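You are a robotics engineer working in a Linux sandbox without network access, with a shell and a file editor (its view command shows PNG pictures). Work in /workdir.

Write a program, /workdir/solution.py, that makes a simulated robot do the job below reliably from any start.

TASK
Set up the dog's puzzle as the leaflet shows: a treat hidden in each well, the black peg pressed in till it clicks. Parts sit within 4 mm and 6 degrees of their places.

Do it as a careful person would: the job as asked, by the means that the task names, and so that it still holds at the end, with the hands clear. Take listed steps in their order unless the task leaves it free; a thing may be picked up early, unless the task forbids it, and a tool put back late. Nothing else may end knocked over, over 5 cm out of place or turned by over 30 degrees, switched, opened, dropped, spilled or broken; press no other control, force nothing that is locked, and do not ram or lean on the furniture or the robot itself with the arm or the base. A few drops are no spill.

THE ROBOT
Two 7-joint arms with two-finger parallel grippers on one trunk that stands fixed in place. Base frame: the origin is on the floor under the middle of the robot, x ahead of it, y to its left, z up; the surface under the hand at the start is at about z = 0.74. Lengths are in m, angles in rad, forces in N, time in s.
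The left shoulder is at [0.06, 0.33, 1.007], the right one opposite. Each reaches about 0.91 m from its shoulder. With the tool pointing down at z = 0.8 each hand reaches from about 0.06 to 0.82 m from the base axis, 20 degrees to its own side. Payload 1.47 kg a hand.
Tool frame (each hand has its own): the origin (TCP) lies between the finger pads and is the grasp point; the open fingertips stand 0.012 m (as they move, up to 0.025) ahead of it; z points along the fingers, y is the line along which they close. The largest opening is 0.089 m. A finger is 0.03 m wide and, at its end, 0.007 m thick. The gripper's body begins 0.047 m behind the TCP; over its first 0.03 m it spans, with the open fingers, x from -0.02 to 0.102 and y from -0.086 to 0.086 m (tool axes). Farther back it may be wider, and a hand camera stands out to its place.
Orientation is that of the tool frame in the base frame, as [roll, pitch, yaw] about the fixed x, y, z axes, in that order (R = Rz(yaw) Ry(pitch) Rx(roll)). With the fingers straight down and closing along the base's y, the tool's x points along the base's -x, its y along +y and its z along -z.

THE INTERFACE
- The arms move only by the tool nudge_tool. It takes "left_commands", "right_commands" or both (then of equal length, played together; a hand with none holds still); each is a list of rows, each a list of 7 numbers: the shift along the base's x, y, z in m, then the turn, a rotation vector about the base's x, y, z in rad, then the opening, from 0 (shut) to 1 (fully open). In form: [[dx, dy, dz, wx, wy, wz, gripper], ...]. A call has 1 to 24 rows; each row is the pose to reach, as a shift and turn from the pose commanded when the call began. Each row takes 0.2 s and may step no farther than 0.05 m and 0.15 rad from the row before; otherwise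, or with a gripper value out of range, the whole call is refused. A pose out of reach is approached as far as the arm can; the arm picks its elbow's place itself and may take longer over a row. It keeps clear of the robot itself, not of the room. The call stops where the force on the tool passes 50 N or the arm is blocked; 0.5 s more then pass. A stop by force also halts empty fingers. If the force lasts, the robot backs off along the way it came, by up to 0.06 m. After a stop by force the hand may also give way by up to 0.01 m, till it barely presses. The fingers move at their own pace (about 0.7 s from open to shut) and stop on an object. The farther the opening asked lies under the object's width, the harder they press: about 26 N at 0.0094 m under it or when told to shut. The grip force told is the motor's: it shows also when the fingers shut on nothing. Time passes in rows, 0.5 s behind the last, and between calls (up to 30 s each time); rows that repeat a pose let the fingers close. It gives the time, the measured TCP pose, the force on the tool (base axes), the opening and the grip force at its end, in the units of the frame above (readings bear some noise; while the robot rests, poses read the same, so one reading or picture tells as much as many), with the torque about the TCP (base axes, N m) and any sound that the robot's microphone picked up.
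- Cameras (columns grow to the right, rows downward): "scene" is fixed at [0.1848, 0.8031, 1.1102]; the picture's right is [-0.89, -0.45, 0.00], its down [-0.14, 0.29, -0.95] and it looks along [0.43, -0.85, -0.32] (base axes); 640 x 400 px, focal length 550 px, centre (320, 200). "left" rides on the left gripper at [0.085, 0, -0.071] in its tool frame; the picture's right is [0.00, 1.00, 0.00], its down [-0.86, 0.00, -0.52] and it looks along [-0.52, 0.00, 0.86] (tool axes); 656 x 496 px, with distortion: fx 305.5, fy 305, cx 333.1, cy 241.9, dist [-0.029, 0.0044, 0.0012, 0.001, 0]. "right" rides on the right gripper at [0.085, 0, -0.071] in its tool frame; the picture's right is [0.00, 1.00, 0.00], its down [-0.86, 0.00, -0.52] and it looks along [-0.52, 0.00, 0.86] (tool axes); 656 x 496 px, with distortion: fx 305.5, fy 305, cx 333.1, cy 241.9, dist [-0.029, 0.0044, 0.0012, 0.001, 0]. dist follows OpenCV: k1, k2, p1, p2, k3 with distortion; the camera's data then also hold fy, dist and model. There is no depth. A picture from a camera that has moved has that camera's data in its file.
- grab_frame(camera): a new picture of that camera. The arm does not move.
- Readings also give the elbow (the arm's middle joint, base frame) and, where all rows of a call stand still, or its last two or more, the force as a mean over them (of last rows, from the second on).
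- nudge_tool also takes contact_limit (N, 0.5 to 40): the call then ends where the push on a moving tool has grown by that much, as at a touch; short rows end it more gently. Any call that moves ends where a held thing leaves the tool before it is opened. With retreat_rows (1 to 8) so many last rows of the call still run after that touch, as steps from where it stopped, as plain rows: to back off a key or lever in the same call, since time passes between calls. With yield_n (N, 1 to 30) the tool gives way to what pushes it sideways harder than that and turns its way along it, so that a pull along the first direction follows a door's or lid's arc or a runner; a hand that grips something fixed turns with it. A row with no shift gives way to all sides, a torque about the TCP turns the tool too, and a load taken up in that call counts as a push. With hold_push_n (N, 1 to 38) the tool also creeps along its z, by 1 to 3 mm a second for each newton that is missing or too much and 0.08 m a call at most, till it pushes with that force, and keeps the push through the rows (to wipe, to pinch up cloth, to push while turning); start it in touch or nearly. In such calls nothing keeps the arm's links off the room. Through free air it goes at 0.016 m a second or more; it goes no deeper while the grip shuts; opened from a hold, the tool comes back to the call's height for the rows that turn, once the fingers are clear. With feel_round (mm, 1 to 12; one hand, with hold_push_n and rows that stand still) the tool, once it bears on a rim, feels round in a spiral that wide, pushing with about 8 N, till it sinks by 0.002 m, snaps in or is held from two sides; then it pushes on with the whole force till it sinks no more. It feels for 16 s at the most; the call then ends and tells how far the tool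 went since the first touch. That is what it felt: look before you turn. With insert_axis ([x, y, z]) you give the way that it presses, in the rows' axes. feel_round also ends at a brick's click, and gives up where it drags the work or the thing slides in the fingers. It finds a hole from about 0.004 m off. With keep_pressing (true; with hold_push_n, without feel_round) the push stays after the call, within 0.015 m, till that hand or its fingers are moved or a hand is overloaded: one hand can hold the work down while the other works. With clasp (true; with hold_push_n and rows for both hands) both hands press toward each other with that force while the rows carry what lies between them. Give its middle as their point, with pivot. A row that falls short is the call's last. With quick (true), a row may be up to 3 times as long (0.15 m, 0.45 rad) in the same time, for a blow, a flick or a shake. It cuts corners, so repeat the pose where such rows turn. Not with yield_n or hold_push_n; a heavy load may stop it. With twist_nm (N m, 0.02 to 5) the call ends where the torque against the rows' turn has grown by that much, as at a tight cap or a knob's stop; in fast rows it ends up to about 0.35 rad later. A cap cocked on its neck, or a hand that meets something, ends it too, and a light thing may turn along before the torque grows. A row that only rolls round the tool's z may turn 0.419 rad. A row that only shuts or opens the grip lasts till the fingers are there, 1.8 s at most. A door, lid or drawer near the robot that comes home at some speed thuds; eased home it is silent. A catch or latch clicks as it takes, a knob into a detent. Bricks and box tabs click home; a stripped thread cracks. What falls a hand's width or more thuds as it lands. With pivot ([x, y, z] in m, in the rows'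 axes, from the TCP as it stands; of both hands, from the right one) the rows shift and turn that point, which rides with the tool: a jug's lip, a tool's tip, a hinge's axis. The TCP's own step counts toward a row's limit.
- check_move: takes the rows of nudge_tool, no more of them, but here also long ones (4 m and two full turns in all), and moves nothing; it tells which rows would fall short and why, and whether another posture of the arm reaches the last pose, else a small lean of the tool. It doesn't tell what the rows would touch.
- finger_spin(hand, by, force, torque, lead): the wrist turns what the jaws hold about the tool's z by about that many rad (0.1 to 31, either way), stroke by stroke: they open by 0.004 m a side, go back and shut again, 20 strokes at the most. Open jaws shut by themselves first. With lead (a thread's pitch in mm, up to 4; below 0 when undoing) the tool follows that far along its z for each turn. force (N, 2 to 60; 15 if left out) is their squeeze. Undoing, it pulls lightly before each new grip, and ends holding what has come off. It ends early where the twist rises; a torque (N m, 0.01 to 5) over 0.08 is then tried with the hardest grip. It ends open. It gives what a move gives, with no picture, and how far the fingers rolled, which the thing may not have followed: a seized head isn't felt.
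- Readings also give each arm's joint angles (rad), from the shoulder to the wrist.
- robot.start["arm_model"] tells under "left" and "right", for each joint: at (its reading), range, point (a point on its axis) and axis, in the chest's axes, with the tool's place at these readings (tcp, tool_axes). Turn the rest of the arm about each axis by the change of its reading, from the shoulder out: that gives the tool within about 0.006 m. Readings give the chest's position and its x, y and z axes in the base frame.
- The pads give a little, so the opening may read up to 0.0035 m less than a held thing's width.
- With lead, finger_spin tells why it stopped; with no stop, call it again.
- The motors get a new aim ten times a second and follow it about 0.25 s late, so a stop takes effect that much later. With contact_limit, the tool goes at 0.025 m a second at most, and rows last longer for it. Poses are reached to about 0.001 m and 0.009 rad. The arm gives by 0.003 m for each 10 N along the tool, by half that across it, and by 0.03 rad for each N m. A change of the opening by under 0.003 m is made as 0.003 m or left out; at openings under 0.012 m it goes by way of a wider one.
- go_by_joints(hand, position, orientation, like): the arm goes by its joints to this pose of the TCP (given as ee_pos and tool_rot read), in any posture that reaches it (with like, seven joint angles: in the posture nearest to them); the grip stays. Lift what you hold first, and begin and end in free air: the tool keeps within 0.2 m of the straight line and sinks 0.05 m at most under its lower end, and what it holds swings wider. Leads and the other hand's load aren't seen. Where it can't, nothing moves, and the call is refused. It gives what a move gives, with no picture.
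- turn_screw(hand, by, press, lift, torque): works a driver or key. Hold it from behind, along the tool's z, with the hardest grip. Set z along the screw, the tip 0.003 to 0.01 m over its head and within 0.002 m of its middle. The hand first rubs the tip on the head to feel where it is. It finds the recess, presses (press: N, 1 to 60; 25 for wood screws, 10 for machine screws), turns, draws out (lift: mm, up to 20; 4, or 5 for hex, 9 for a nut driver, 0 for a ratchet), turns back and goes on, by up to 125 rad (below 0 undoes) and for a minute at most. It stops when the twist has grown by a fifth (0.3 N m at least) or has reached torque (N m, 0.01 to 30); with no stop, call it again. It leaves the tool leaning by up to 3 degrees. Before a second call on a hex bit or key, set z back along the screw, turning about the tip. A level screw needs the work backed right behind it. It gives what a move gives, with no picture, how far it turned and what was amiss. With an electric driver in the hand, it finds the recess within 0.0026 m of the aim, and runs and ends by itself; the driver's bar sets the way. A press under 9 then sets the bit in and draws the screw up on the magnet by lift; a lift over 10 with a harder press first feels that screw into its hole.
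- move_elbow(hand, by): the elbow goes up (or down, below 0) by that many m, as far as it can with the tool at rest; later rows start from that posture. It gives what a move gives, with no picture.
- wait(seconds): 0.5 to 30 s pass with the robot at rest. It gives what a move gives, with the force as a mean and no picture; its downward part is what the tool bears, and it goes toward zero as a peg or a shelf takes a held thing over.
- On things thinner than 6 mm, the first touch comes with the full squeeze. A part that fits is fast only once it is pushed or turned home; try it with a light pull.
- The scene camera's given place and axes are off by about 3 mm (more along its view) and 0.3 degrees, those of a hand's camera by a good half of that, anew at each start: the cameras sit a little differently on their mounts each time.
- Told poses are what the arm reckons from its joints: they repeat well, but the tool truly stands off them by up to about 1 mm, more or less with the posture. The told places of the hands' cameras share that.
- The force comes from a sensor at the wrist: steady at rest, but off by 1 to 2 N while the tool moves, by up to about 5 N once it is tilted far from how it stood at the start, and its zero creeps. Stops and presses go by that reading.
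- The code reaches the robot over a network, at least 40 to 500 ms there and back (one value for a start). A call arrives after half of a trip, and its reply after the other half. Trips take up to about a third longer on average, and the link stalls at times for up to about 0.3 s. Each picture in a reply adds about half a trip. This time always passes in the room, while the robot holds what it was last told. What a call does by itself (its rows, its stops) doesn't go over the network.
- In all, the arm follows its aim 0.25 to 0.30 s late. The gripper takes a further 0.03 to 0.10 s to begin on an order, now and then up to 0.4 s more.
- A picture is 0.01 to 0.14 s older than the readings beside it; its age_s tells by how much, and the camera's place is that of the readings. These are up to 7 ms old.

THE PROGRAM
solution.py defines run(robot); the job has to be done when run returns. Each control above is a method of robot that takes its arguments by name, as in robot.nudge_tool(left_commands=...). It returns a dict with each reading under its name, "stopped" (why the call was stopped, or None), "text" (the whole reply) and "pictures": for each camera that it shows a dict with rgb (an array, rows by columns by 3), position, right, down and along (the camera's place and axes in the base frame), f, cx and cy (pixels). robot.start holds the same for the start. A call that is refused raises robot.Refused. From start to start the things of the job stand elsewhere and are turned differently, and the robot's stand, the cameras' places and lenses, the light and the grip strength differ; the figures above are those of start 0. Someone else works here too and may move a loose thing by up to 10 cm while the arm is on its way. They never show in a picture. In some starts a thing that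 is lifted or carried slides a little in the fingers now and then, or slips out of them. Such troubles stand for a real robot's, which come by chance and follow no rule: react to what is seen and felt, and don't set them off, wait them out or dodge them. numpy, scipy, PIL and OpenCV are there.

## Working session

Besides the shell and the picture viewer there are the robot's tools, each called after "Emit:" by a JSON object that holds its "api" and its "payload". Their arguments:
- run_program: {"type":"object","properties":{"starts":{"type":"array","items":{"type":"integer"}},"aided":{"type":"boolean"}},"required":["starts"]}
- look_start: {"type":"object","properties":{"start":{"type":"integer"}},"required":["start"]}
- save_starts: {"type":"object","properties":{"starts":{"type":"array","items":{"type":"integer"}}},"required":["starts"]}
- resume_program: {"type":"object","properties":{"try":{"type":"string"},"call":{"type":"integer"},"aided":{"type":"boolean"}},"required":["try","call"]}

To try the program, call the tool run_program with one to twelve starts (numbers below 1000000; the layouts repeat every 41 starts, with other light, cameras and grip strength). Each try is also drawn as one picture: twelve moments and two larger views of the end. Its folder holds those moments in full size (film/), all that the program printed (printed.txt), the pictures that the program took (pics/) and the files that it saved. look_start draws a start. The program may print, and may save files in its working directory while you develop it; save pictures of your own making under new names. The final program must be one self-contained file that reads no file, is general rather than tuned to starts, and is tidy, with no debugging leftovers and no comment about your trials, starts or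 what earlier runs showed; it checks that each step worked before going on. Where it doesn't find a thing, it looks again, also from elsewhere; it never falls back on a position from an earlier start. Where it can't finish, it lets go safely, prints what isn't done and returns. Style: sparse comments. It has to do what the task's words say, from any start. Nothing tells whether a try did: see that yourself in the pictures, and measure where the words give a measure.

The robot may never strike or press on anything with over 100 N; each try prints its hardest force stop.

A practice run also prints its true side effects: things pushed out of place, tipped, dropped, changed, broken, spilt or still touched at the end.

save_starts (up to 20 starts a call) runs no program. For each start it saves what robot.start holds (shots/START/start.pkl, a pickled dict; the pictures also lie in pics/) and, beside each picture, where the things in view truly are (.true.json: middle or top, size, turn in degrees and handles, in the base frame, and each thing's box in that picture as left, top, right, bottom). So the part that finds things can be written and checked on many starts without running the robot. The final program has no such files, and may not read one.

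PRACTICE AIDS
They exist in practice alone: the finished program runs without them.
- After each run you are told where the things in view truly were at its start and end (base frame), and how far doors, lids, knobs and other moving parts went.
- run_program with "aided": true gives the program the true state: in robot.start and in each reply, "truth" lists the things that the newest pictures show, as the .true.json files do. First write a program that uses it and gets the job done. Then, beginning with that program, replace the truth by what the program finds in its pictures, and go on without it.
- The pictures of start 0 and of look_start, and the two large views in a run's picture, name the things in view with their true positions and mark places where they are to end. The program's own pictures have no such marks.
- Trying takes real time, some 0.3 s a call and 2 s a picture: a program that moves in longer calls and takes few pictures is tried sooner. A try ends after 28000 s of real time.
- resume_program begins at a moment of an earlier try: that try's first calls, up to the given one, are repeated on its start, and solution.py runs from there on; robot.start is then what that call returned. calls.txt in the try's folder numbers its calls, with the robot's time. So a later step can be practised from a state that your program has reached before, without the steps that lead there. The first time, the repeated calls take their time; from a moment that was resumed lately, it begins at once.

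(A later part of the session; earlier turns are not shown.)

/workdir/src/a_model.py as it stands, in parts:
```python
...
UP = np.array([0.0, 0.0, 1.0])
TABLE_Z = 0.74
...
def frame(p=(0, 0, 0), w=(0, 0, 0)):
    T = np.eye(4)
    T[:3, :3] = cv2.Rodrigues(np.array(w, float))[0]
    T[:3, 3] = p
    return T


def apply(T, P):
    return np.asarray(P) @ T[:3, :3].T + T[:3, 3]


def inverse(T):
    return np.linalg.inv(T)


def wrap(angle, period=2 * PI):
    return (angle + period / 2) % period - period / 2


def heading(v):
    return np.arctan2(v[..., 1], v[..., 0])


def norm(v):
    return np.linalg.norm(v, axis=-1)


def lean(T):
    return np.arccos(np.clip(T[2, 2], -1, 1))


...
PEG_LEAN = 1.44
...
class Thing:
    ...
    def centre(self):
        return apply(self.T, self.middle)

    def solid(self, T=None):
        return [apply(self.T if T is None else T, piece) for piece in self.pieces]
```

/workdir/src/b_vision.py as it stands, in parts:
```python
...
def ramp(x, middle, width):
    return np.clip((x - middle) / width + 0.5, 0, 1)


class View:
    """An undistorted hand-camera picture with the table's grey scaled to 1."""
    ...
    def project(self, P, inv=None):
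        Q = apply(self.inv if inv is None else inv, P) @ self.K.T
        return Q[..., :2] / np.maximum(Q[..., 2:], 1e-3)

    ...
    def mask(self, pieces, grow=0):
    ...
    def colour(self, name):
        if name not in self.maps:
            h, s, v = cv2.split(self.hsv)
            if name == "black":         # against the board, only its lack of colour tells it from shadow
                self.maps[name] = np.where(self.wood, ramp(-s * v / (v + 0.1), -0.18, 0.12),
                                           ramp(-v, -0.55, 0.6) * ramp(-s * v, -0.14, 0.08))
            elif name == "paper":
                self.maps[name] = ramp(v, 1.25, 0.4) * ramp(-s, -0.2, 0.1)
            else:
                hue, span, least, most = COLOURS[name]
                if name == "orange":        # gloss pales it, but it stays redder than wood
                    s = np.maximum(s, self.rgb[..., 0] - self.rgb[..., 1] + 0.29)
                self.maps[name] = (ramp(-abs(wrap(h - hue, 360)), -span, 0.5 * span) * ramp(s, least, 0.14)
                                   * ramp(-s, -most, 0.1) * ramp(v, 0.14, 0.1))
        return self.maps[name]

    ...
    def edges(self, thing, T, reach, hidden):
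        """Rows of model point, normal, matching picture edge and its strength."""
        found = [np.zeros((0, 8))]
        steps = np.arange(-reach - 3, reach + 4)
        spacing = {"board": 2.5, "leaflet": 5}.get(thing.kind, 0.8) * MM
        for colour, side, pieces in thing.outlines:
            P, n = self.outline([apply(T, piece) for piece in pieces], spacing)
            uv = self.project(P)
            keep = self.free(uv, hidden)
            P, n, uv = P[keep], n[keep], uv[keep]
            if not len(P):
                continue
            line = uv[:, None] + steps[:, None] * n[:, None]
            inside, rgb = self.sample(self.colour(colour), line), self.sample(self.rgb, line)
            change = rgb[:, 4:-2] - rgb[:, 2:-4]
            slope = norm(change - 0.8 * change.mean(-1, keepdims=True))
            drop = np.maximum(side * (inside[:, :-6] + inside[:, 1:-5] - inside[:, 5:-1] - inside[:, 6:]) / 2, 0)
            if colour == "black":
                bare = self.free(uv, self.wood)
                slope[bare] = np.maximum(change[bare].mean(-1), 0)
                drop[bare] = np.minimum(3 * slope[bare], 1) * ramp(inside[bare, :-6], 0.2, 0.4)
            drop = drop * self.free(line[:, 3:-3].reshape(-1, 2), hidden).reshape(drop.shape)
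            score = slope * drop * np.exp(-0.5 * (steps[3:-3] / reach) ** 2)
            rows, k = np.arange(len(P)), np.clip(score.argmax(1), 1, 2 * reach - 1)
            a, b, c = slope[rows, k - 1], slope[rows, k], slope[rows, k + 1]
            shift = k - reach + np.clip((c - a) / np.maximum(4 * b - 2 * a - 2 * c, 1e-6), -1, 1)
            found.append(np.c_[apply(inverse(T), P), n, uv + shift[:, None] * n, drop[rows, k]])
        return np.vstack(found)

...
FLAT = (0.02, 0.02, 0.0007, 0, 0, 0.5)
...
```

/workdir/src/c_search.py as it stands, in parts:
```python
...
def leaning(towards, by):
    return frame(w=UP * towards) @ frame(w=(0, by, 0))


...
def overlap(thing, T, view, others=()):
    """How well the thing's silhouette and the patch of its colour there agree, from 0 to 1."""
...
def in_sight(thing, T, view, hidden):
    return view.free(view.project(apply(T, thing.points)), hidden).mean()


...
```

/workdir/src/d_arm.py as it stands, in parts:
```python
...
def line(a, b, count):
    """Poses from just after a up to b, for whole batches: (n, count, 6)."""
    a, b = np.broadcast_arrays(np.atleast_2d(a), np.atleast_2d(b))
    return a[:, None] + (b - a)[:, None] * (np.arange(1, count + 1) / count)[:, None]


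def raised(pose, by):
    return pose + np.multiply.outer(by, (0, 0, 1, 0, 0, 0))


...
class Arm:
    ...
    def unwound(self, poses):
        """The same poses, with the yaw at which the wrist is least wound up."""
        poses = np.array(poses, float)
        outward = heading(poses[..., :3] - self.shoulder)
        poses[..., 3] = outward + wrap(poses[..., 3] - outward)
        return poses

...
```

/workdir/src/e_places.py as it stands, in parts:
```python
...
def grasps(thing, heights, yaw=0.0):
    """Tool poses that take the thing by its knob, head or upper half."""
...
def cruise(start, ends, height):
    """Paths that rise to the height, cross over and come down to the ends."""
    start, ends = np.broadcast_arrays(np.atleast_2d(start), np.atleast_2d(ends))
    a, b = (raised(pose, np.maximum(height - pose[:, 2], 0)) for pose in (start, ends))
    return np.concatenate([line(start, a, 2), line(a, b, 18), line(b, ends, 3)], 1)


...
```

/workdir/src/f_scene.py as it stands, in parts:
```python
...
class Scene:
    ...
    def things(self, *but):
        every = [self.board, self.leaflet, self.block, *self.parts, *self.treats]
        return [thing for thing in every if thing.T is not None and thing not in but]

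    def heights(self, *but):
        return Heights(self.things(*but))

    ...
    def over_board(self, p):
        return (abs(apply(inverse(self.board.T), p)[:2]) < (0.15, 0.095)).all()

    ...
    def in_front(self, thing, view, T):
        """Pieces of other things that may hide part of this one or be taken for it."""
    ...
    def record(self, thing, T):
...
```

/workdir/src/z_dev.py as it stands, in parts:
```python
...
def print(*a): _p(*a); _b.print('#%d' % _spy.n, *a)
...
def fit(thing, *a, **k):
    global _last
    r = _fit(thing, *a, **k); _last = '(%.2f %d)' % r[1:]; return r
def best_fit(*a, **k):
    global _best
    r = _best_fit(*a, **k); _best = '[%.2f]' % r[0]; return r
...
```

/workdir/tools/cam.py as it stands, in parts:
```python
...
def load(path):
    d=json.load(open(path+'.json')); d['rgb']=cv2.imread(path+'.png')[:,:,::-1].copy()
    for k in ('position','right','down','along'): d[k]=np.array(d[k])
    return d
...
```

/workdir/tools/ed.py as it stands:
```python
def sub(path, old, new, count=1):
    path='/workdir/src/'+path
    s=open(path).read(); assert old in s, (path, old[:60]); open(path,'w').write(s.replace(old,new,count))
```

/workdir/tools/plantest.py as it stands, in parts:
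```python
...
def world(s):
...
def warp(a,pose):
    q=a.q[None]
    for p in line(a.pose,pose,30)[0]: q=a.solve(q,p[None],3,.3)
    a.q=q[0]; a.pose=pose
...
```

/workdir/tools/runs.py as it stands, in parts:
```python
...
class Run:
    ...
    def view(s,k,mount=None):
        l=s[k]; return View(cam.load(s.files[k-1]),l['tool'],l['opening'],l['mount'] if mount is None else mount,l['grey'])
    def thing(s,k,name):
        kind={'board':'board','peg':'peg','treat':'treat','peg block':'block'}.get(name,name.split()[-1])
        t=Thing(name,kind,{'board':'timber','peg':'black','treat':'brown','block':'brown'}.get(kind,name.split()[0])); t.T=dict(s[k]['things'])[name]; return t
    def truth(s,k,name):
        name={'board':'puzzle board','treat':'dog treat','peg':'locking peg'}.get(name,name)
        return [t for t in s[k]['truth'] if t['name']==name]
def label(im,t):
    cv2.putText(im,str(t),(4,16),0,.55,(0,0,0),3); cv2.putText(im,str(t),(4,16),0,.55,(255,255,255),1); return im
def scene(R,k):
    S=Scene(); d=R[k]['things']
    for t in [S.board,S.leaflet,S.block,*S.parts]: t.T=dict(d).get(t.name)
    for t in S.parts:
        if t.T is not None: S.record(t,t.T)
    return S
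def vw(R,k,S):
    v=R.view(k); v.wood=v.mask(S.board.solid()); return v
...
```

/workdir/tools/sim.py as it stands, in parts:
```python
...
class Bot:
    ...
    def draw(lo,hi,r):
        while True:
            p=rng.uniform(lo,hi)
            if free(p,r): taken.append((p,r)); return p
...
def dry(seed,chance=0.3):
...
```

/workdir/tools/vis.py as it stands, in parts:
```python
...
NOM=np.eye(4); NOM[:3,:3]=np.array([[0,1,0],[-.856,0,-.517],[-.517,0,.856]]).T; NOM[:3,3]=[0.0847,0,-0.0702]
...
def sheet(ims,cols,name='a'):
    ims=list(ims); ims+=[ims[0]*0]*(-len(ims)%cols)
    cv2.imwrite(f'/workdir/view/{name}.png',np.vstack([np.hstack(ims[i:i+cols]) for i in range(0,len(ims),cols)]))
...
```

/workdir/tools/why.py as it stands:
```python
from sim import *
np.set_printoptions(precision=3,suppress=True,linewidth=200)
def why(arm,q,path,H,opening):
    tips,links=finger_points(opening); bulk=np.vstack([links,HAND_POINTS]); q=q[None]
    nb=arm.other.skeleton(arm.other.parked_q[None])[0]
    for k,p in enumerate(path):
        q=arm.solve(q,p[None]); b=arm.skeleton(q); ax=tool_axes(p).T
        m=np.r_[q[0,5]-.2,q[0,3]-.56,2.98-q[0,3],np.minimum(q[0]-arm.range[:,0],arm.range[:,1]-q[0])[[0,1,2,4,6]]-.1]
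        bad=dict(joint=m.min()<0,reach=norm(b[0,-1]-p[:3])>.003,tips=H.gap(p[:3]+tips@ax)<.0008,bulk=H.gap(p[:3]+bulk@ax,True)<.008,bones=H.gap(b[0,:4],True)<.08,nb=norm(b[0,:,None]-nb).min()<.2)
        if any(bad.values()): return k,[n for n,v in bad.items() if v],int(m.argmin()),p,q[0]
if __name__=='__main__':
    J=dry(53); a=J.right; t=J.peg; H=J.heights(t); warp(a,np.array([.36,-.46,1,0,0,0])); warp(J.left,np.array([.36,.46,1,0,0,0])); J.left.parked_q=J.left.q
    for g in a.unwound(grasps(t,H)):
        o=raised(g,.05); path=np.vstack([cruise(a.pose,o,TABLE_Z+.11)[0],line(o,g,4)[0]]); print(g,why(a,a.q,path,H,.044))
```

View /workdir/view/a.png

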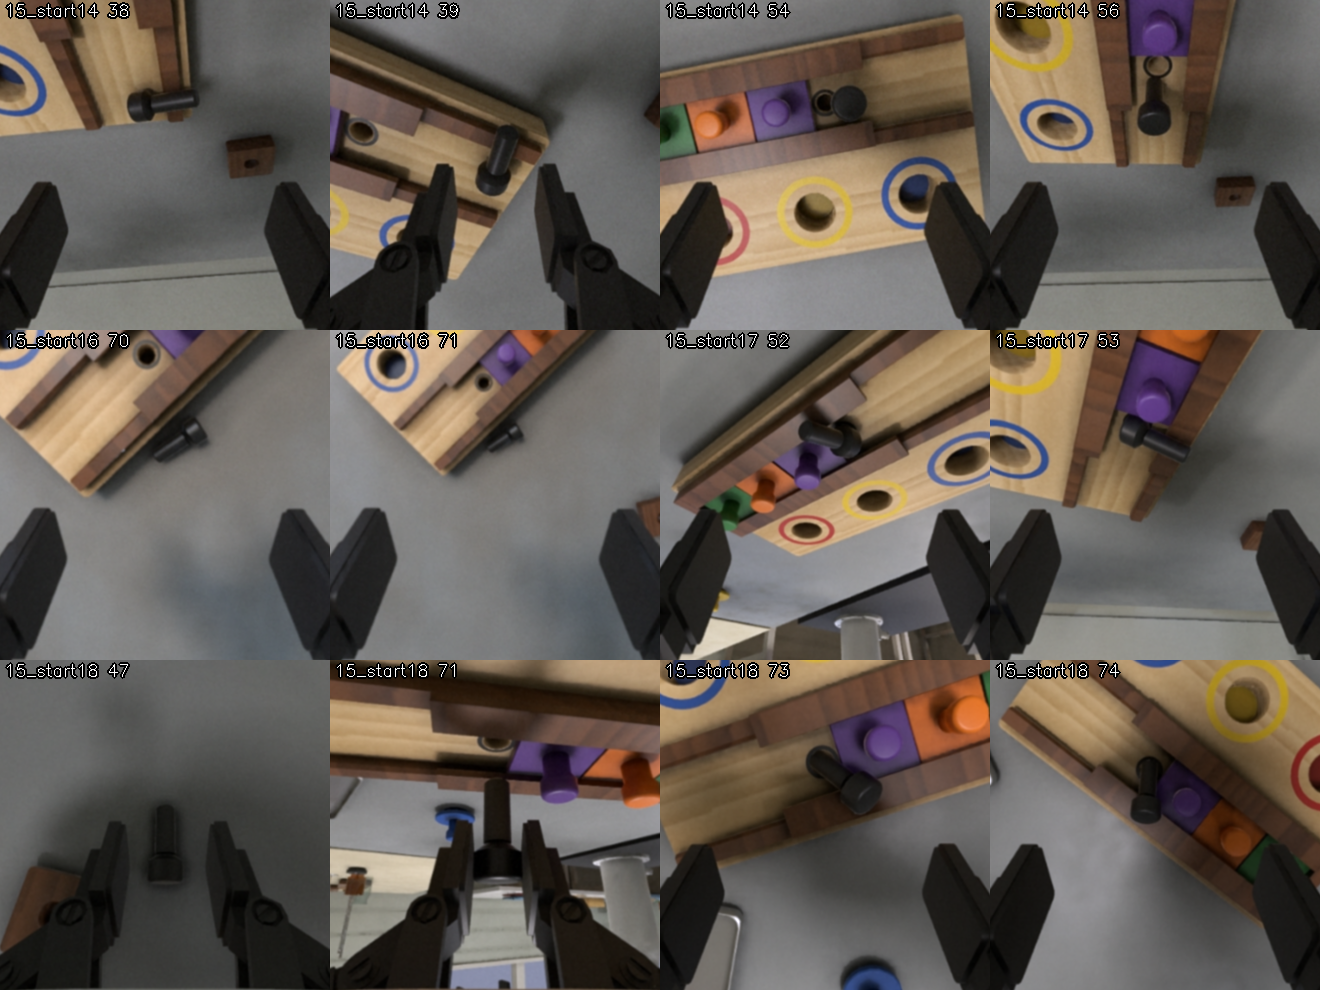

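```bash
cd /workdir/tools; cat > t12.py <<'E'
from runs import *
import collections
rows=collections.defaultdict(list)
for d in sorted(glob.glob('/workdir/runs/01[3-9]_*')):
    R=Run(os.path.basename(d))
    for k,l in enumerate(R.L,1):
        if l['load'] and l['chain'].startswith(('hover','bring')):
            t=R.thing(k,l['load']); t.T=l['tool']@l['held']; u=R.truth(k,t.name)
            if not u: continue
            u=min(u,key=lambda u:norm(t.centre-u['centre'])); e=l['tool'][:3,:3].T@(u['centre']-t.centre)*1000
            a=u['tilt']-np.degrees(lean(t.T)) if t.kind!='treat' else (u['tilt']+45)%90-45
            rows[t.kind].append((norm(e),a))
            if norm(e)>2.6 or abs(a)>3.5 or t.kind=='peg': print(d[-11:],k,l['chain'][:5],t.name,e,'dtilt %.1f'%a, l['held'][:3,2])
for k,v in rows.items(): v=np.array(v); print(k,len(v),np.percentile(v[:,0],[50,90,100]),np.percentile(abs(v[:,1]),[50,90,100]))
E
python t12.py; grep -c "held thing left" ../runs/01[3-9]*/log.txt | grep -v ":0"; grep -v "cpu[0-9]*  $" /tmp/sim1.txt | cut -c1-400; wc -l /tmp/sim1.txt
```

```text
/013_start1 46 bring peg [ 0.57 -0.3  -1.37] dtilt -0.5 [-0.64  0.   -0.77]
/013_start1 47 hover peg [ 1.09  0.81 -0.55] dtilt -1.5 [-0.66  0.01 -0.75]
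/013_start6 23 hover green slider [ 3.34 -0.27 -0.57] dtilt -0.4 [ 0.  0. -1.]
/013_start6 28 hover orange slider [ 2.02  0.23 -1.99] dtilt -0.1 [ 0. -0. -1.]
/013_start7 33 hover purple slider [ 2.42 -0.16 -1.91] dtilt 0.7 [-0. -0. -1.]
/013_start7 41 bring peg [ 1.36  0.47 -1.4 ] dtilt -0.5 [ 0.99  0.   -0.13]
/013_start7 42 hover peg [ 2.21  0.07 -0.42] dtilt -0.3 [ 0.99  0.   -0.13]
/013_start7 44 bring peg [ 1.36 -0.25  0.54] dtilt 0.6 [-0.64  0.   -0.77]
/013_start7 45 hover peg [ 1.11 -0.46  1.01] dtilt -0.4 [-0.65 -0.   -0.76]
/013_start7 51 bring peg [ 1.03  0.38 -0.03] dtilt -0.5 [-0.64 -0.   -0.76]
/013_start7 52 hover peg [ 1.24 -1.    0.29] dtilt -0.6 [-0.65 -0.01 -0.76]
/013_start7 57 bring peg [ 1.65 -0.43  0.1 ] dtilt -0.5 [-0.64  0.   -0.76]
/013_start7 58 hover peg [ 1.51 -0.66 -0.14] dtilt -0.5 [-0.65  0.   -0.76]
/013_start7 63 bring peg [ 0.64 -0.04 -1.1 ] dtilt -0.5 [ 0.99  0.   -0.13]
/013_start7 64 hover peg [ 0.82 -1.14  0.18] dtilt -0.5 [ 0.99  0.01 -0.12]
/013_start7 66 bring peg [ 0.26 -0.39 -0.65] dtilt -0.3 [ 0.99 -0.   -0.13]
/013_start7 67 hover peg [ 1.67  0.82 -0.04] dtilt -0.6 [ 0.99  0.   -0.13]
/013_start7 69 bring peg [ 1.75 -0.53 -0.43] dtilt -0.5 [-0.65  0.   -0.76]
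/013_start7 70 hover peg [ 0.09 -0.19  1.08] dtilt 0.7 [-0.65  0.02 -0.76]
/013_start8 13 hover treat [-0.1  -0.26  2.67] dtilt 0.0 [-0. -0. -1.]
/014_start1 36 bring peg [ 0.08 -1.39 -0.54] dtilt -0.5 [-0.64  0.   -0.77]
/014_start1 37 hover peg [ 2.71  0.08 -1.17] dtilt 1.7 [-0.66  0.01 -0.76]
014_start10 37 bring peg [ 0.32 -0.03 -1.43] dtilt -0.5 [-0.65  0.   -0.76]
014_start10 38 hover peg [1.1  0.29 0.08] dtilt 0.9 [-0.65  0.01 -0.76]
014_start11 35 bring peg [ 0.    0.14 -1.39] dtilt -0.5 [-0.99 -0.   -0.13]
014_start11 36 hover peg [-0.14 -0.08 -0.57] dtilt -0.3 [-0.99 -0.01 -0.13]
014_start11 38 bring peg [ 1.28  0.05 -0.84] dtilt -0.7 [-0.65 -0.   -0.76]
014_start11 39 hover peg [ 0.54 -0.48  0.55] dtilt 0.7 [-0.66 -0.01 -0.75]
/014_start4 33 bring peg [-0.56 -0.19 -0.69] dtilt -0.4 [-0.95  0.   -0.31]
/014_start4 34 hover peg [-0.91 -0.74 -0.85] dtilt -0.6 [-0.95  0.   -0.3 ]
/014_start4 36 bring peg [-0.34 -0.79 -0.29] dtilt -0.7 [-0.65 -0.   -0.76]
/014_start4 37 hover peg [ 0.51  0.32 -0.6 ] dtilt -0.1 [-0.64  0.   -0.77]
/014_start4 49 hover blue lid [ 1.57 -0.08 -2.32] dtilt 0.7 [ 0.18  0.   -0.98]
/014_start5 34 bring peg [ 1.07  0.36 -0.21] dtilt -0.5 [-0.56  0.   -0.83]
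/014_start5 35 hover peg [3.85 0.67 3.7 ] dtilt 0.9 [-0.57  0.01 -0.82]
/014_start6 35 bring peg [1.97 0.6  0.15] dtilt 0.5 [ 0.93 -0.    0.36]
/014_start6 36 hover peg [-0.02  0.01  0.76] dtilt -0.3 [ 0.93 -0.01  0.37]
/014_start6 38 bring peg [0.42 1.   0.22] dtilt -0.6 [-0.65  0.   -0.76]
/014_start6 39 hover peg [ 0.47  0.88 -0.36] dtilt 0.9 [-0.65 -0.01 -0.76]
/014_start6 53 hover blue lid [-0.07 -0.72 -2.9 ] dtilt -0.1 [ 0. -0. -1.]
/014_start8 34 bring peg [ 1.11  0.3  -1.22] dtilt -0.5 [ 0.93 -0.    0.36]
/014_start8 35 hover peg [ 1.13 -0.26 -0.25] dtilt -1.6 [ 0.93 -0.01  0.37]
/014_start8 37 bring peg [-0.57  0.74 -0.6 ] dtilt -0.5 [-0.73  0.   -0.68]
/014_start8 38 hover peg [-0.36  0.05 -0.79] dtilt -0.2 [-0.73 -0.01 -0.68]
/014_start8 50 hover blue lid [ 1.36  0.77 -2.28] dtilt 0.9 [-0. -0. -1.]
/014_start9 43 bring peg [ 1.19  0.65 -0.22] dtilt 0.5 [ 1.   -0.    0.05]
/014_start9 44 hover peg [1.65 0.36 0.02] dtilt -0.5 [ 1.   -0.02  0.06]
/014_start9 46 bring peg [ 0.96 -0.7   0.07] dtilt 0.2 [-0.73 -0.01 -0.68]
/014_start9 47 hover peg [0.56 0.66 0.05] dtilt 0.8 [-0.74 -0.   -0.68]
015_start12 58 bring peg [ 0.45 -0.19 -2.17] dtilt -0.5 [-0.57 -0.   -0.82]
015_start12 59 hover peg [ 0.93  0.95 -0.28] dtilt 1.7 [-0.57  0.   -0.82]
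015_start13 26 hover orange slider [ 2.58  0.29 -1.22] dtilt -0.2 [ 0.18 -0.   -0.98]
015_start13 40 bring peg [-0.11  0.56 -0.54] dtilt 0.5 [-0.99  0.   -0.13]
015_start13 41 hover peg [ 0.24  0.04 -0.38] dtilt -0.3 [-0.99 -0.   -0.12]
015_start13 43 bring peg [ 0.17 -0.08  1.04] dtilt 0.1 [-0.57  0.   -0.82]
015_start13 44 hover peg [1.89 0.87 0.32] dtilt -0.1 [-0.57 -0.01 -0.82]
015_start14 35 bring peg [-1.21  0.44 -0.08] dtilt -1.6 [-0.95 -0.   -0.3 ]
015_start14 44 bring peg [-0.9   0.6  -0.67] dtilt -1.4 [-1.    0.    0.01]
015_start14 45 hover peg [-1.75 -0.65  0.22] dtilt -0.6 [-1.   -0.01  0.  ]
015_start14 47 bring peg [ 0.53 -0.69 -0.39] dtilt -0.7 [-0.65 -0.   -0.76]
015_start14 52 bring peg [ 0.23  0.54 -1.32] dtilt -0.5 [-0.64  0.   -0.77]
015_start15 53 bring peg [-0.28  0.3  -0.08] dtilt -0.5 [ 0.99 -0.   -0.13]
015_start15 54 hover peg [-0.54 -0.77  0.56] dtilt -0.6 [ 0.99 -0.   -0.13]
015_start15 60 bring peg [ 0.44 -0.25 -0.94] dtilt -0.5 [-0.65 -0.   -0.76]
015_start15 61 hover peg [ 0.6   0.35 -0.97] dtilt 0.8 [-0.65 -0.   -0.76]
015_start16 43 bring peg [ 0.77 -0.4  -0.46] dtilt -0.5 [-0.73 -0.   -0.68]
015_start16 48 bring peg [ 0.84  0.24 -0.48] dtilt -0.5 [-0.64 -0.   -0.77]
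015_start16 61 bring peg [ 2.87  0.32 -3.52] dtilt -0.5 [ 0.99 -0.   -0.13]
015_start16 66 bring peg [-1.19  0.87 -0.66] dtilt -0.5 [-0.99  0.   -0.13]
015_start16 67 hover peg [-1.09 -0.51 -0.15] dtilt -0.5 [-0.99  0.   -0.13]
015_start16 69 bring peg [ 0.87 -0.59  0.12] dtilt -0.7 [-0.49 -0.   -0.87]
015_start17 49 bring peg [ 0.79 -0.05  0.09] dtilt -0.4 [-0.81  0.   -0.59]
015_start18 43 bring peg [-0.56 -0.28 -0.42] dtilt 0.5 [-0.99 -0.   -0.13]
015_start18 60 bring peg [ 0.83 -0.34 -0.76] dtilt -0.5 [ 0.95  0.   -0.31]
015_start18 65 bring peg [ 1.07 -0.23 -0.5 ] dtilt -0.5 [-0.99  0.   -0.13]
015_start18 70 bring peg [-0.17 -0.41 -0.86] dtilt -0.4 [-0.57 -0.   -0.82]
015_start18 71 hover peg [-0.77 -0.67 -1.3 ] dtilt 0.8 [-0.57 -0.   -0.82]
015_start19 21 hover treat [ 1.41  0.44 -2.41] dtilt 0.0 [ 0. -0. -1.]
015_start19 42 bring peg [ 0.28 -0.73 -0.21] dtilt 0.5 [-0.56 -0.   -0.83]
015_start19 43 hover peg [0.22 0.58 0.78] dtilt -0.1 [-0.57 -0.   -0.82]
treat 101 [1.08 1.67 2.83] [0. 1. 1.]
slider 69 [1.5  2.25 3.4 ] [0.23 0.82 1.75]
peg 71 [1.2  2.01 5.38] [0.51 0.91 1.72]
lid 34 [1.9  2.58 2.99] [0.71 0.92 1.  ]
../runs/013_start1/log.txt:1
75 tL2.0 tL1.5 tL1.5 tL1.0 tL1.9 sR0.6 sR2.9 sR1.3 pR8.3 pR5.0 pR4.2 tL1.6 tL1.1 tL0.9 lXX lXX lXX lXX lXX lXX lXX lXX lXX lXX lXX lXX lXX lXX lXX lXX n202 cpu64  ['Trying again: there is no way to bring the blue lid', 'Trying again: there is no way to bring the blue lid', 'Trying again: there is no way to bring the blue lid', 'Not done: blue lid, yellow lid, red lid']
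80 tL2.9 tL2.4 tL2.4 tR4.3 tR3.1 sR0.7 sR0.7 sR3.1 sR1.2 sR0.5 pR4.9 pR4.2 tL0.8 tL1.0 tL0.5 tL1.7 lL0.9 lL0.5 lL0.8 lL1.3 n217 cpu18 [(102, 'right', array([ 1.07,  0.24, -1.4 ,  2.29,  0.49,  0.94,  0.9 ]))] 
100 tL1.7 tL0.9 tL0.7 tL1.5 sR0.7 sR0.5 sR1.1 sR1.0 sR0.9 pR6.3 pR5.0 pR4.9 tL1.4 tL0.7 tL0.3 tL0.8 lXX lXX lXX lXX lXX lXX lXX lXX lXX lXX lXX lXX lXX lXX lXX lXX n211 cpu80  ['Trying again: there is no way to bring the blue lid', 'Trying again: there is no way to bring the blue lid', 'Trying again: there is no way to bring the blue lid', 'Not done: blue lid, yellow lid, red lid']
128 tL1.8 tL1.3 tL0.8 tL1.7 sR0.8 sR0.8 sR0.8 sR1.9 pR5.6 tL2.2 tL0.7 tL0.4 tL0.8 lL2.0 lXX lXX lXX lXX lXX lXX lXX lXX lXX lXX lXX lXX lXX lXX lXX lXX n203 cpu70  ['Trying again: there is no way to bring the yellow lid', 'Trying again: there is no way to bring the yellow lid', 'Trying again: there is no way to bring the yellow lid', 'Not done: yellow lid, red lid']
136 tL2.0 tL1.3 tL1.8 sR0.8 sR0.5 sR1.9 sR1.5 sR1.8 sR1.5 pR5.7 tL0.9 tL1.2 tL0.9 lL1.5 lL5.6 lL1.2 n205 cpu17 [(6, 'right', array([-0.97, -0.06,  1.36,  2.41,  0.13,  0.81, -0.11]))] 
147 tL1.7 tL1.3 tL1.3 tL0.9 tL1.6 sR1.4 sR1.4 sR2.0 sR1.8 sR1.4 pL5.3 tL0.7 tL0.5 tL1.4 tL1.2 lL1.3 lL1.3 lL2.0 lXX lXX lXX lXX lXX lXX lXX lXX lXX lXX lXX lXX lXX lXX lXX lXX n227 cpu59  ['Trying again: there is no way to bring the red lid', 'Trying again: there is no way to bring the red lid', 'Trying again: there is no way to bring the red lid', 'Not done: red lid']
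149 tL1.7 tL1.3 tL1.6 tL1.3 tL1.2 sR0.4 sR0.7 sR0.8 pR4.0 pR4.1 tL1.0 tL1.0 tL0.9 tL0.4 lL0.7 lL0.6 lL2.3 lL2.3 lL1.3 n211 cpu17 [(6, 'right', array([-0.84, -0.41,  1.26,  2.33,  0.51,  0.93, -0.38]))] 
156 tL1.9 tL1.4 tL1.4 tL1.0 tL2.1 tL1.5 sR0.9 sR1.0 sR1.0 sR0.8 pR5.9 pR5.4 tL1.0 tL0.5 tL1.0 tL0.8 tL0.4 lL0.9 lL0.7 lL0.7 lL0.9 n217 cpu17 [(6, 'right', array([-0.92,  0.19,  1.29,  2.42, -0.23,  0.78,  0.17])), (6, 'right', array([-1.14, -0.47,  1.68,  2.57,  0.52,  0.75, -0.57]))] 
100 /tmp/sim1.txt
```

```bash
cd /workdir/tools; cat > t13.py <<'E'
from why import *
import collections
for seed,c in ((75,'blue'),(100,'blue'),(128,'yellow'),(147,'red')):
    J=dry(seed); a=J.left; t=J.lids[c]; H=J.heights(t); warp(J.right,np.array([.36,-.46,1,0,0,0])); warp(J.left,np.array([.36,.46,1,0,0,0])); J.right.parked_q=J.right.q
    G=a.unwound(grasps(t,H)); cnt=collections.Counter()
    for g in G:
        o=raised(g,.05); path=np.vstack([cruise(a.pose,o,TABLE_Z+.11)[0],line(o,g,4)[0]]); w=why(a,a.q,path,H,.044); cnt[w and (tuple(w[1]),w[2] if 'joint' in w[1] else 0)]+=1
    print(seed,t.centre,'dist',norm((t.centre-a.shoulder)[:2]),'leaf',J.leaflet.T[:2,3],len(G),cnt)
for s in range(20):
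    J=world(s); L=J.leaflet.T
    print(s,L[:2,3],'%.2f'%heading(L[:3,0]),[ (t.centre[:2].round(2).tolist(),round(norm((t.centre-J.left.shoulder)[:2]),2)) for t in J.lids.values() if t.T is not None and t.centre[0]>.8],[(t.centre[:2].round(2).tolist(),round(norm((t.centre-J.right.shoulder)[:2]),2)) for t in [*J.sliders.values(),J.peg] if t.T is not None and t.centre[0]>.79])
E
python t13.py | cut -c1-330
```

```text
75 [0.923 0.497 0.759] dist 0.8787746132088404 leaf [ 0.864 -0.007] 192 Counter({(('joint', 'reach'), 1): 107, (('reach',), 0): 70, (('joint',), 1): 11, (('joint',), 0): 4})
100 [0.928 0.276 0.759] dist 0.8695417402304426 leaf [ 0.832 -0.003] 192 Counter({(('joint', 'reach'), 1): 98, (('reach',), 0): 66, (('bulk',), 0): 8, (('joint', 'reach', 'bulk'), 1): 6, (('joint',), 1): 5, (('joint',), 0): 5, (('reach', 'bulk'), 0): 4})
128 [0.926 0.485 0.759] dist 0.8801717982406768 leaf [ 0.85  -0.092] 192 Counter({(('joint', 'reach'), 1): 105, (('reach',), 0): 71, (('joint',), 1): 11, (('joint',), 0): 4, (('joint', 'reach'), 0): 1})
147 [0.927 0.5   0.759] dist 0.8836628340162751 leaf [ 0.858 -0.022] 192 Counter({(('joint', 'reach'), 1): 94, (('reach',), 0): 85, (('joint',), 1): 9, (('joint',), 0): 3, (('joint', 'reach', 'bones'), 1): 1})
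0 [ 0.84 -0.05] 0.05 [([0.87, 0.22], np.float64(0.82))] []
1 [ 0.854 -0.01 ] 0.00 [] [([0.84, -0.4], np.float64(0.78))]
2 [ 0.854 -0.05 ] 0.00 [] [([0.83, -0.4], np.float64(0.77))]
3 [ 0.847 -0.04 ] -0.05 [] []
4 [ 0.854 -0.15 ] -0.05 [([0.93, 0.26], np.float64(0.87))] []
5 [0.812 0.04 ] 0.05 [] [([0.86, -0.32], np.float64(0.8))]
6 [0.854 0.06 ] -0.05 [([0.82, 0.36], np.float64(0.76))] [([0.8, -0.28], np.float64(0.74))]
7 [ 0.833 -0.08 ] -0.05 [([0.85, 0.19], np.float64(0.81))] []
8 [ 0.847 -0.02 ] -0.05 [] []
9 [ 0.833 -0.05 ] 0.00 [] []
10 [ 0.84 -0.07] 0.05 [([0.82, 0.26], np.float64(0.76))] [([0.81, -0.41], np.float64(0.75))]
11 [ 0.847 -0.04 ] -0.05 [] [([0.83, -0.35], np.float64(0.77))]
12 [ 0.833 -0.14 ] 0.00 [] []
13 [0.84 0.01] -0.10 [] []
14 [ 0.847 -0.11 ] 0.00 [([0.88, 0.18], np.float64(0.83))] [([0.83, -0.44], np.float64(0.77))]
15 [ 0.826 -0.1  ] 0.05 [([0.81, 0.3], np.float64(0.75))] []
16 [ 0.84 -0.13] 0.00 [([0.81, 0.22], np.float64(0.76))] []
17 [0.805 0.08 ] -0.05 [] [([0.8, -0.47], np.float64(0.76)), ([0.87, -0.23], np.float64(0.82))]
18 [0.812 0.05 ] -0.05 [([0.89, 0.31], np.float64(0.83))] [([0.81, -0.25], np.float64(0.75))]
19 [ 0.826 -0.06 ] 0.10 [([0.91, 0.28], np.float64(0.85))] []
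```

```bash
cd /workdir/tools; cat > pegset.py <<'E'
"""Static peg episodes with true poses -> /workdir/view/pegset.pkl"""
from runs import *
out=[]
for d in sorted(glob.glob('/workdir/runs/01[3-9]_*')):
    name=os.path.basename(d); R=Run(name); eps={}
    for k,l in enumerate(R.L,1):
        u=R.truth(k,'peg')
        if not u or l['load']=='peg' or dict(l['things']).get('board') is None: continue
        u=u[0]
        if u['tilt']<3 and u['centre'][2]<.775: continue
        key=next((q for q in eps if norm(np.array(q[:3])-u['centre'])<.0015 and abs(q[3]-u['tilt'])<2),(*u['centre'],u['tilt']))
        eps.setdefault(key,[]).append(k)
    for key,ks in eps.items():
        c=np.array(key[:3]); peg=Thing('peg','peg','black'); good=[]
        for k in ks:
            l=R[k]; T=l['tool']@NOM; q=apply(inverse(T),c)
            if q[2]>.03 and abs(q[0]/q[2])<.95 and -.7<q[1]/q[2]<.45 and norm(q)<.42: good.append((norm(q),k))
        if not good: continue
        V=[]
        for _,k in sorted(good)[:3]:
            S=scene(R,k); V.append(vw(R,k,S))
        def pose(h): 
            T=leaning(h,np.radians(key[3]) if abs(key[3]-82)>1 else PEG_LEAN); T[:3,3]=c-T[:3,:3]@peg.middle; return T
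        def sc(h): return sum(overlap(peg,pose(h),v) for v in V)
        h=max(np.radians(np.arange(0,360,10)),key=sc); h=max(h+np.radians(np.arange(-6,7,2)),key=sc)
        out.append(dict(run=name,ks=[k for _,k in sorted(good)],T=pose(h),tilt=key[3]))
pickle.dump(out,open('/workdir/view/pegset.pkl','wb')); print(len(out),sum(len(e['ks']) for e in out))
E
time python pegset.py; cat > t14.py <<'E'
from runs import *
E=pickle.load(open('/workdir/view/pegset.pkl','rb')); peg=Thing('peg','peg','black'); ims=[]
for i,e in enumerate(E):
    R=Run(e['run']); k=e['ks'][0]; v=R.view(k); c=apply(e['T'],peg.middle)
    ims.append(label(draw(v,[(peg,e['T'])],(v.project(c),305*.042/norm(c-v.T[:3,3])),130,False),i))
sheet(ims,10)
E
python t14.py
```

```text
62 466
real	0m17.681s
user	0m16.676s
sys	0m2.031s
```

View /workdir/view/a.png

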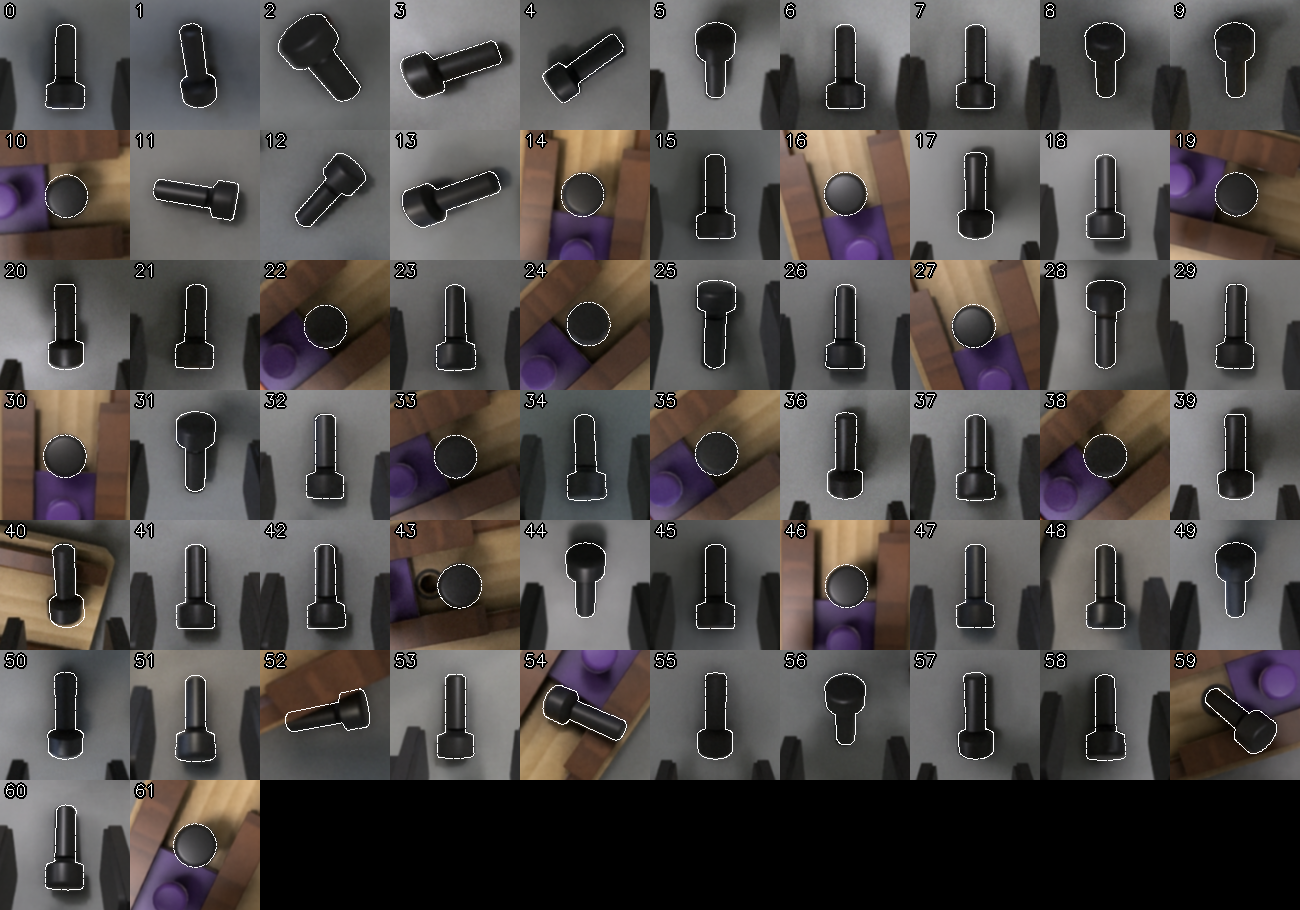

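```bash
cd /workdir/tools; cat > t15.py <<'E'
from runs import *
E=pickle.load(open('/workdir/view/pegset.pkl','rb')); peg=Thing('peg','peg','black'); D=[]
for i,e in enumerate(E):
    R=Run(e['run'])
    for k in e['ks'][:4]:
        S=scene(R,k); v=vw(R,k,S); 
        for t in S.things(): 
            if t.name=='peg': t.T=None
        if in_sight(peg,e['T'],v,v.hand)>.9: D.append((i,k,v,S,e['T']))
        v.maps={}
pickle.dump([(i,k,v.__dict__,[(t.name,t.T) for t in S.things()],T) for i,k,v,S,T in D],open('/tmp/pegviews.pkl','wb')); print(len(D))
E
python t15.py; ls -la /tmp/pegviews.pkl; cat > pv.py <<'E'
from runs import *
def load():
    out=[]
    for i,k,d,th,T in pickle.load(open('/tmp/pegviews.pkl','rb')):
        v=View.__new__(View); v.__dict__=d; S=Scene()
        for t in [S.board,S.leaflet,S.block,*S.parts]: t.T=dict(th).get(t.name)
        for t in S.parts:
            if t.T is not None: S.record(t,t.T)
        out.append((i,k,v,S,T))
    return out
E
cat > t16.py <<'E'
from pv import *
D=load(); rows=[]
for i,k,v,S,T in D:
    peg=S.peg; h,s,val=cv2.split(v.hsv); n=int(0.04*305/(v.T[2,3]-TABLE_Z))|1
    shade=cv2.morphologyEx(val,cv2.MORPH_CLOSE,np.ones((n,n)))
    m=v.mask(peg.solid(T)); ins=cv2.erode(m.astype(np.uint8),np.ones((5,5)))>0; out=v.mask(peg.solid(T),7)&~v.mask(peg.solid(T),2)&~v.hand
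    if ins.sum()<20: continue
    q=lambda a,m,p:np.percentile(a[m],p) if m.sum()>20 else np.nan
    w=v.wood
    rows.append([q(val,ins,70),q(val,out&~w,30),q(val/shade,ins&~w,70),q(val/shade,out&~w,30),q(val/shade,ins&w,70),q(val/shade,out&w,30),q(s*val/(val+.1),ins,70),q(s*val/(val+.1),out&w,20)])
r=np.array(rows)
for j,nm in enumerate('v_in v_out rel_in rel_out relw_in relw_out sat_in satw_out'.split()): print(nm,np.nanpercentile(r[:,j],[0,5,25,50,75,95,100]))
E
python t16.py
```

```text
158
-rw-r--r-- 1 agent agent 1336976769 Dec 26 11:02 /tmp/pegviews.pkl
v_in [0.18 0.21 0.27 0.32 0.37 0.5  0.72]
v_out [0.15 0.32 0.43 0.57 0.66 0.84 1.18]
rel_in [0.27 0.29 0.33 0.36 0.42 0.48 0.58]
rel_out [0.17 0.4  0.59 0.68 0.76 0.81 0.89]
relw_in [0.27 0.28 0.39 0.47 0.57 0.72 0.83]
relw_out [0.19 0.33 0.5  0.6  0.69 0.79 0.82]
sat_in [0.02 0.03 0.04 0.05 0.08 0.13 0.23]
satw_out [0.18 0.2  0.29 0.31 0.34 0.39 0.44]
```

```bash
cd /workdir/tools; cat > t17.py <<'E'
from pv import *
import vis
D=load(); rng=np.random.default_rng(0); res=[]
for i,k,v,S,T in D:
    v.maps={}; peg=S.peg; c=apply(T,peg.middle); d=norm(c-v.T[:3,3]); table=c[2]<.76
    if not table: continue
    T0=frame(c)@frame(np.r_[rng.normal(0,.0015,2),0],UP*rng.normal(0,.05))@frame(-c)@T; peg.T=T0
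    oth=S.in_front(peg,v,T0)
    F,share,_=fit(peg,T0,[v],FLAT,(12,8,5,3,3),oth); ov=overlap(peg,F,v,oth)
    fs=0
    for j in range(3):
        a=rng.uniform(0,6.3); T1=frame(rng.uniform(.03,.06)*np.array([np.cos(a),np.sin(a),0]))@T0
        if S.over_board(T1[:3,3]): continue
        s,F1=best_fit(peg,[T1],[v],FLAT,(12,8,5,3,3),S.in_front(peg,v,T1))
        if norm(apply(F1,peg.middle)-c)>.01: fs=max(fs,s)
    res.append((i,k,d,share,ov,share*ov,norm((apply(F,peg.middle)-c)[:2])*1000,np.degrees(abs(wrap(heading(F[:3,2])-heading(T[:3,2])))),fs))
r=np.array(res); near=r[:,2]<.22
for nm,m in (('near',near),('far',~near)):
    print(nm,m.sum())
    for j,n in ((3,'share'),(4,'overlap'),(5,'score'),(6,'err'),(7,'ang'),(8,'false')): print('  ',n,np.percentile(r[m,j],[0,5,25,50,75,95,100]))
print(r[np.argsort(r[:,5])[:7]])
E
python t17.py
```

```text
near 93
   share [0.32 0.47 0.69 0.77 0.86 0.99 1.  ]
   overlap [0.56 0.61 0.68 0.71 0.74 0.79 0.84]
   score [0.22 0.31 0.48 0.55 0.6  0.71 0.82]
   err [0.07 0.39 0.61 0.9  1.25 2.07 8.61]
   ang [0.02 0.05 0.16 0.58 1.09 2.52 9.49]
   false [0.   0.   0.   0.   0.   0.14 0.68]
far 36
   share [0.57 0.66 0.74 0.8  0.95 0.99 1.  ]
   overlap [0.57 0.61 0.7  0.73 0.79 0.81 0.82]
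   score [0.42 0.45 0.51 0.57 0.72 0.78 0.82]
   err [0.41 0.54 1.03 1.37 1.84 4.65 5.86]
   ang [0.03 0.15 0.24 0.55 1.03 1.5  2.51]
   false [0.   0.   0.   0.   0.   0.17 0.24]
[[ 56.    47.     0.18   0.32   0.68   0.22   1.98   1.18   0.  ]
 [ 52.    81.     0.2    0.36   0.66   0.23   4.95   9.49   0.12]
 [ 52.   101.     0.2    0.35   0.73   0.26   8.61   2.1    0.27]
 [ 56.    55.     0.18   0.44   0.69   0.3    1.77   1.09   0.  ]
 [ 49.    58.     0.2    0.49   0.61   0.3    0.46   0.72   0.  ]
 [ 56.    51.     0.18   0.45   0.69   0.31   1.7    0.78   0.  ]
 [ 21.    35.     0.18   0.48   0.7    0.34   0.72   1.82   0.  ]]
```

```bash
cd /workdir; cp -r src old/src4; python - <<'E'
import sys; sys.path.insert(0,'tools')
from ed import sub
sub('b_vision.py','''            if name == "black":         # against the board, only its lack of colour tells it from shadow
                self.maps[name] = np.where(self.wood, ramp(-s * v / (v + 0.1), -0.18, 0.12),
                                           ramp(-v, -0.55, 0.6) * ramp(-s * v, -0.14, 0.08))
''','''            if name == "black":         # against the board, only its lack of colour tells it from shadow
                span = int(0.035 * self.K[0, 0] / (self.T[2, 3] - TABLE_Z)) | 1
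                around = cv2.morphologyEx(v, cv2.MORPH_CLOSE, np.ones((span, span))) + 0.01
                self.maps[name] = (ramp(-s * v / (v + 0.1), -0.18, 0.12)
                                   * np.where(self.wood, 1, ramp(-v / around, -0.62, 0.36)))
''')
sub('b_vision.py','''                slope[bare] = np.maximum(change[bare].mean(-1), 0)
                drop[bare] = np.minimum(3 * slope[bare], 1) * ramp(inside[bare, :-6], 0.2, 0.4)
''','''                slope[bare] = np.maximum(change[bare].mean(-1), 0) / (rgb[bare, 3:-3].mean(-1) + 0.1)
                drop[bare] = np.minimum(2.5 * slope[bare], 1) * ramp(inside[bare, :-6], 0.2, 0.4)
''')
E
cd tools; python t17.py
```

```text
near 93
   share [0.38 0.6  0.75 0.84 0.91 0.98 1.  ]
   overlap [0.52 0.67 0.73 0.77 0.79 0.85 0.91]
   score [0.24 0.45 0.57 0.65 0.7  0.81 0.91]
   err [0.12 0.29 0.68 1.   1.49 2.17 5.02]
   ang [ 0.    0.03  0.19  0.64  1.03  2.78 12.63]
   false [0.   0.   0.   0.   0.   0.12 0.26]
far 36
   share [0.47 0.55 0.79 0.87 0.96 1.   1.  ]
   overlap [0.62 0.7  0.77 0.81 0.87 0.9  0.91]
   score [0.38 0.43 0.58 0.66 0.79 0.88 0.91]
   err [0.73 0.8  1.39 1.78 2.17 4.03 6.46]
   ang [0.01 0.02 0.35 0.59 1.21 1.71 2.57]
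   false [0.   0.   0.   0.   0.   0.19 0.22]
[[ 52.    82.     0.19   0.46   0.53   0.24   2.29   0.88   0.  ]
 [ 52.    81.     0.2    0.38   0.68   0.26   1.85   2.48   0.13]
 [ 52.   102.     0.19   0.54   0.52   0.28   0.86   1.22   0.  ]
 [ 52.   101.     0.2    0.43   0.74   0.31   5.02  12.63   0.26]
 [ 28.     2.     0.31   0.47   0.81   0.38   4.88   0.16   0.  ]
 [ 28.     5.     0.31   0.51   0.81   0.41   6.46   0.48   0.  ]
 [  9.    65.     0.17   0.6    0.72   0.43   0.87   1.03   0.  ]]
```

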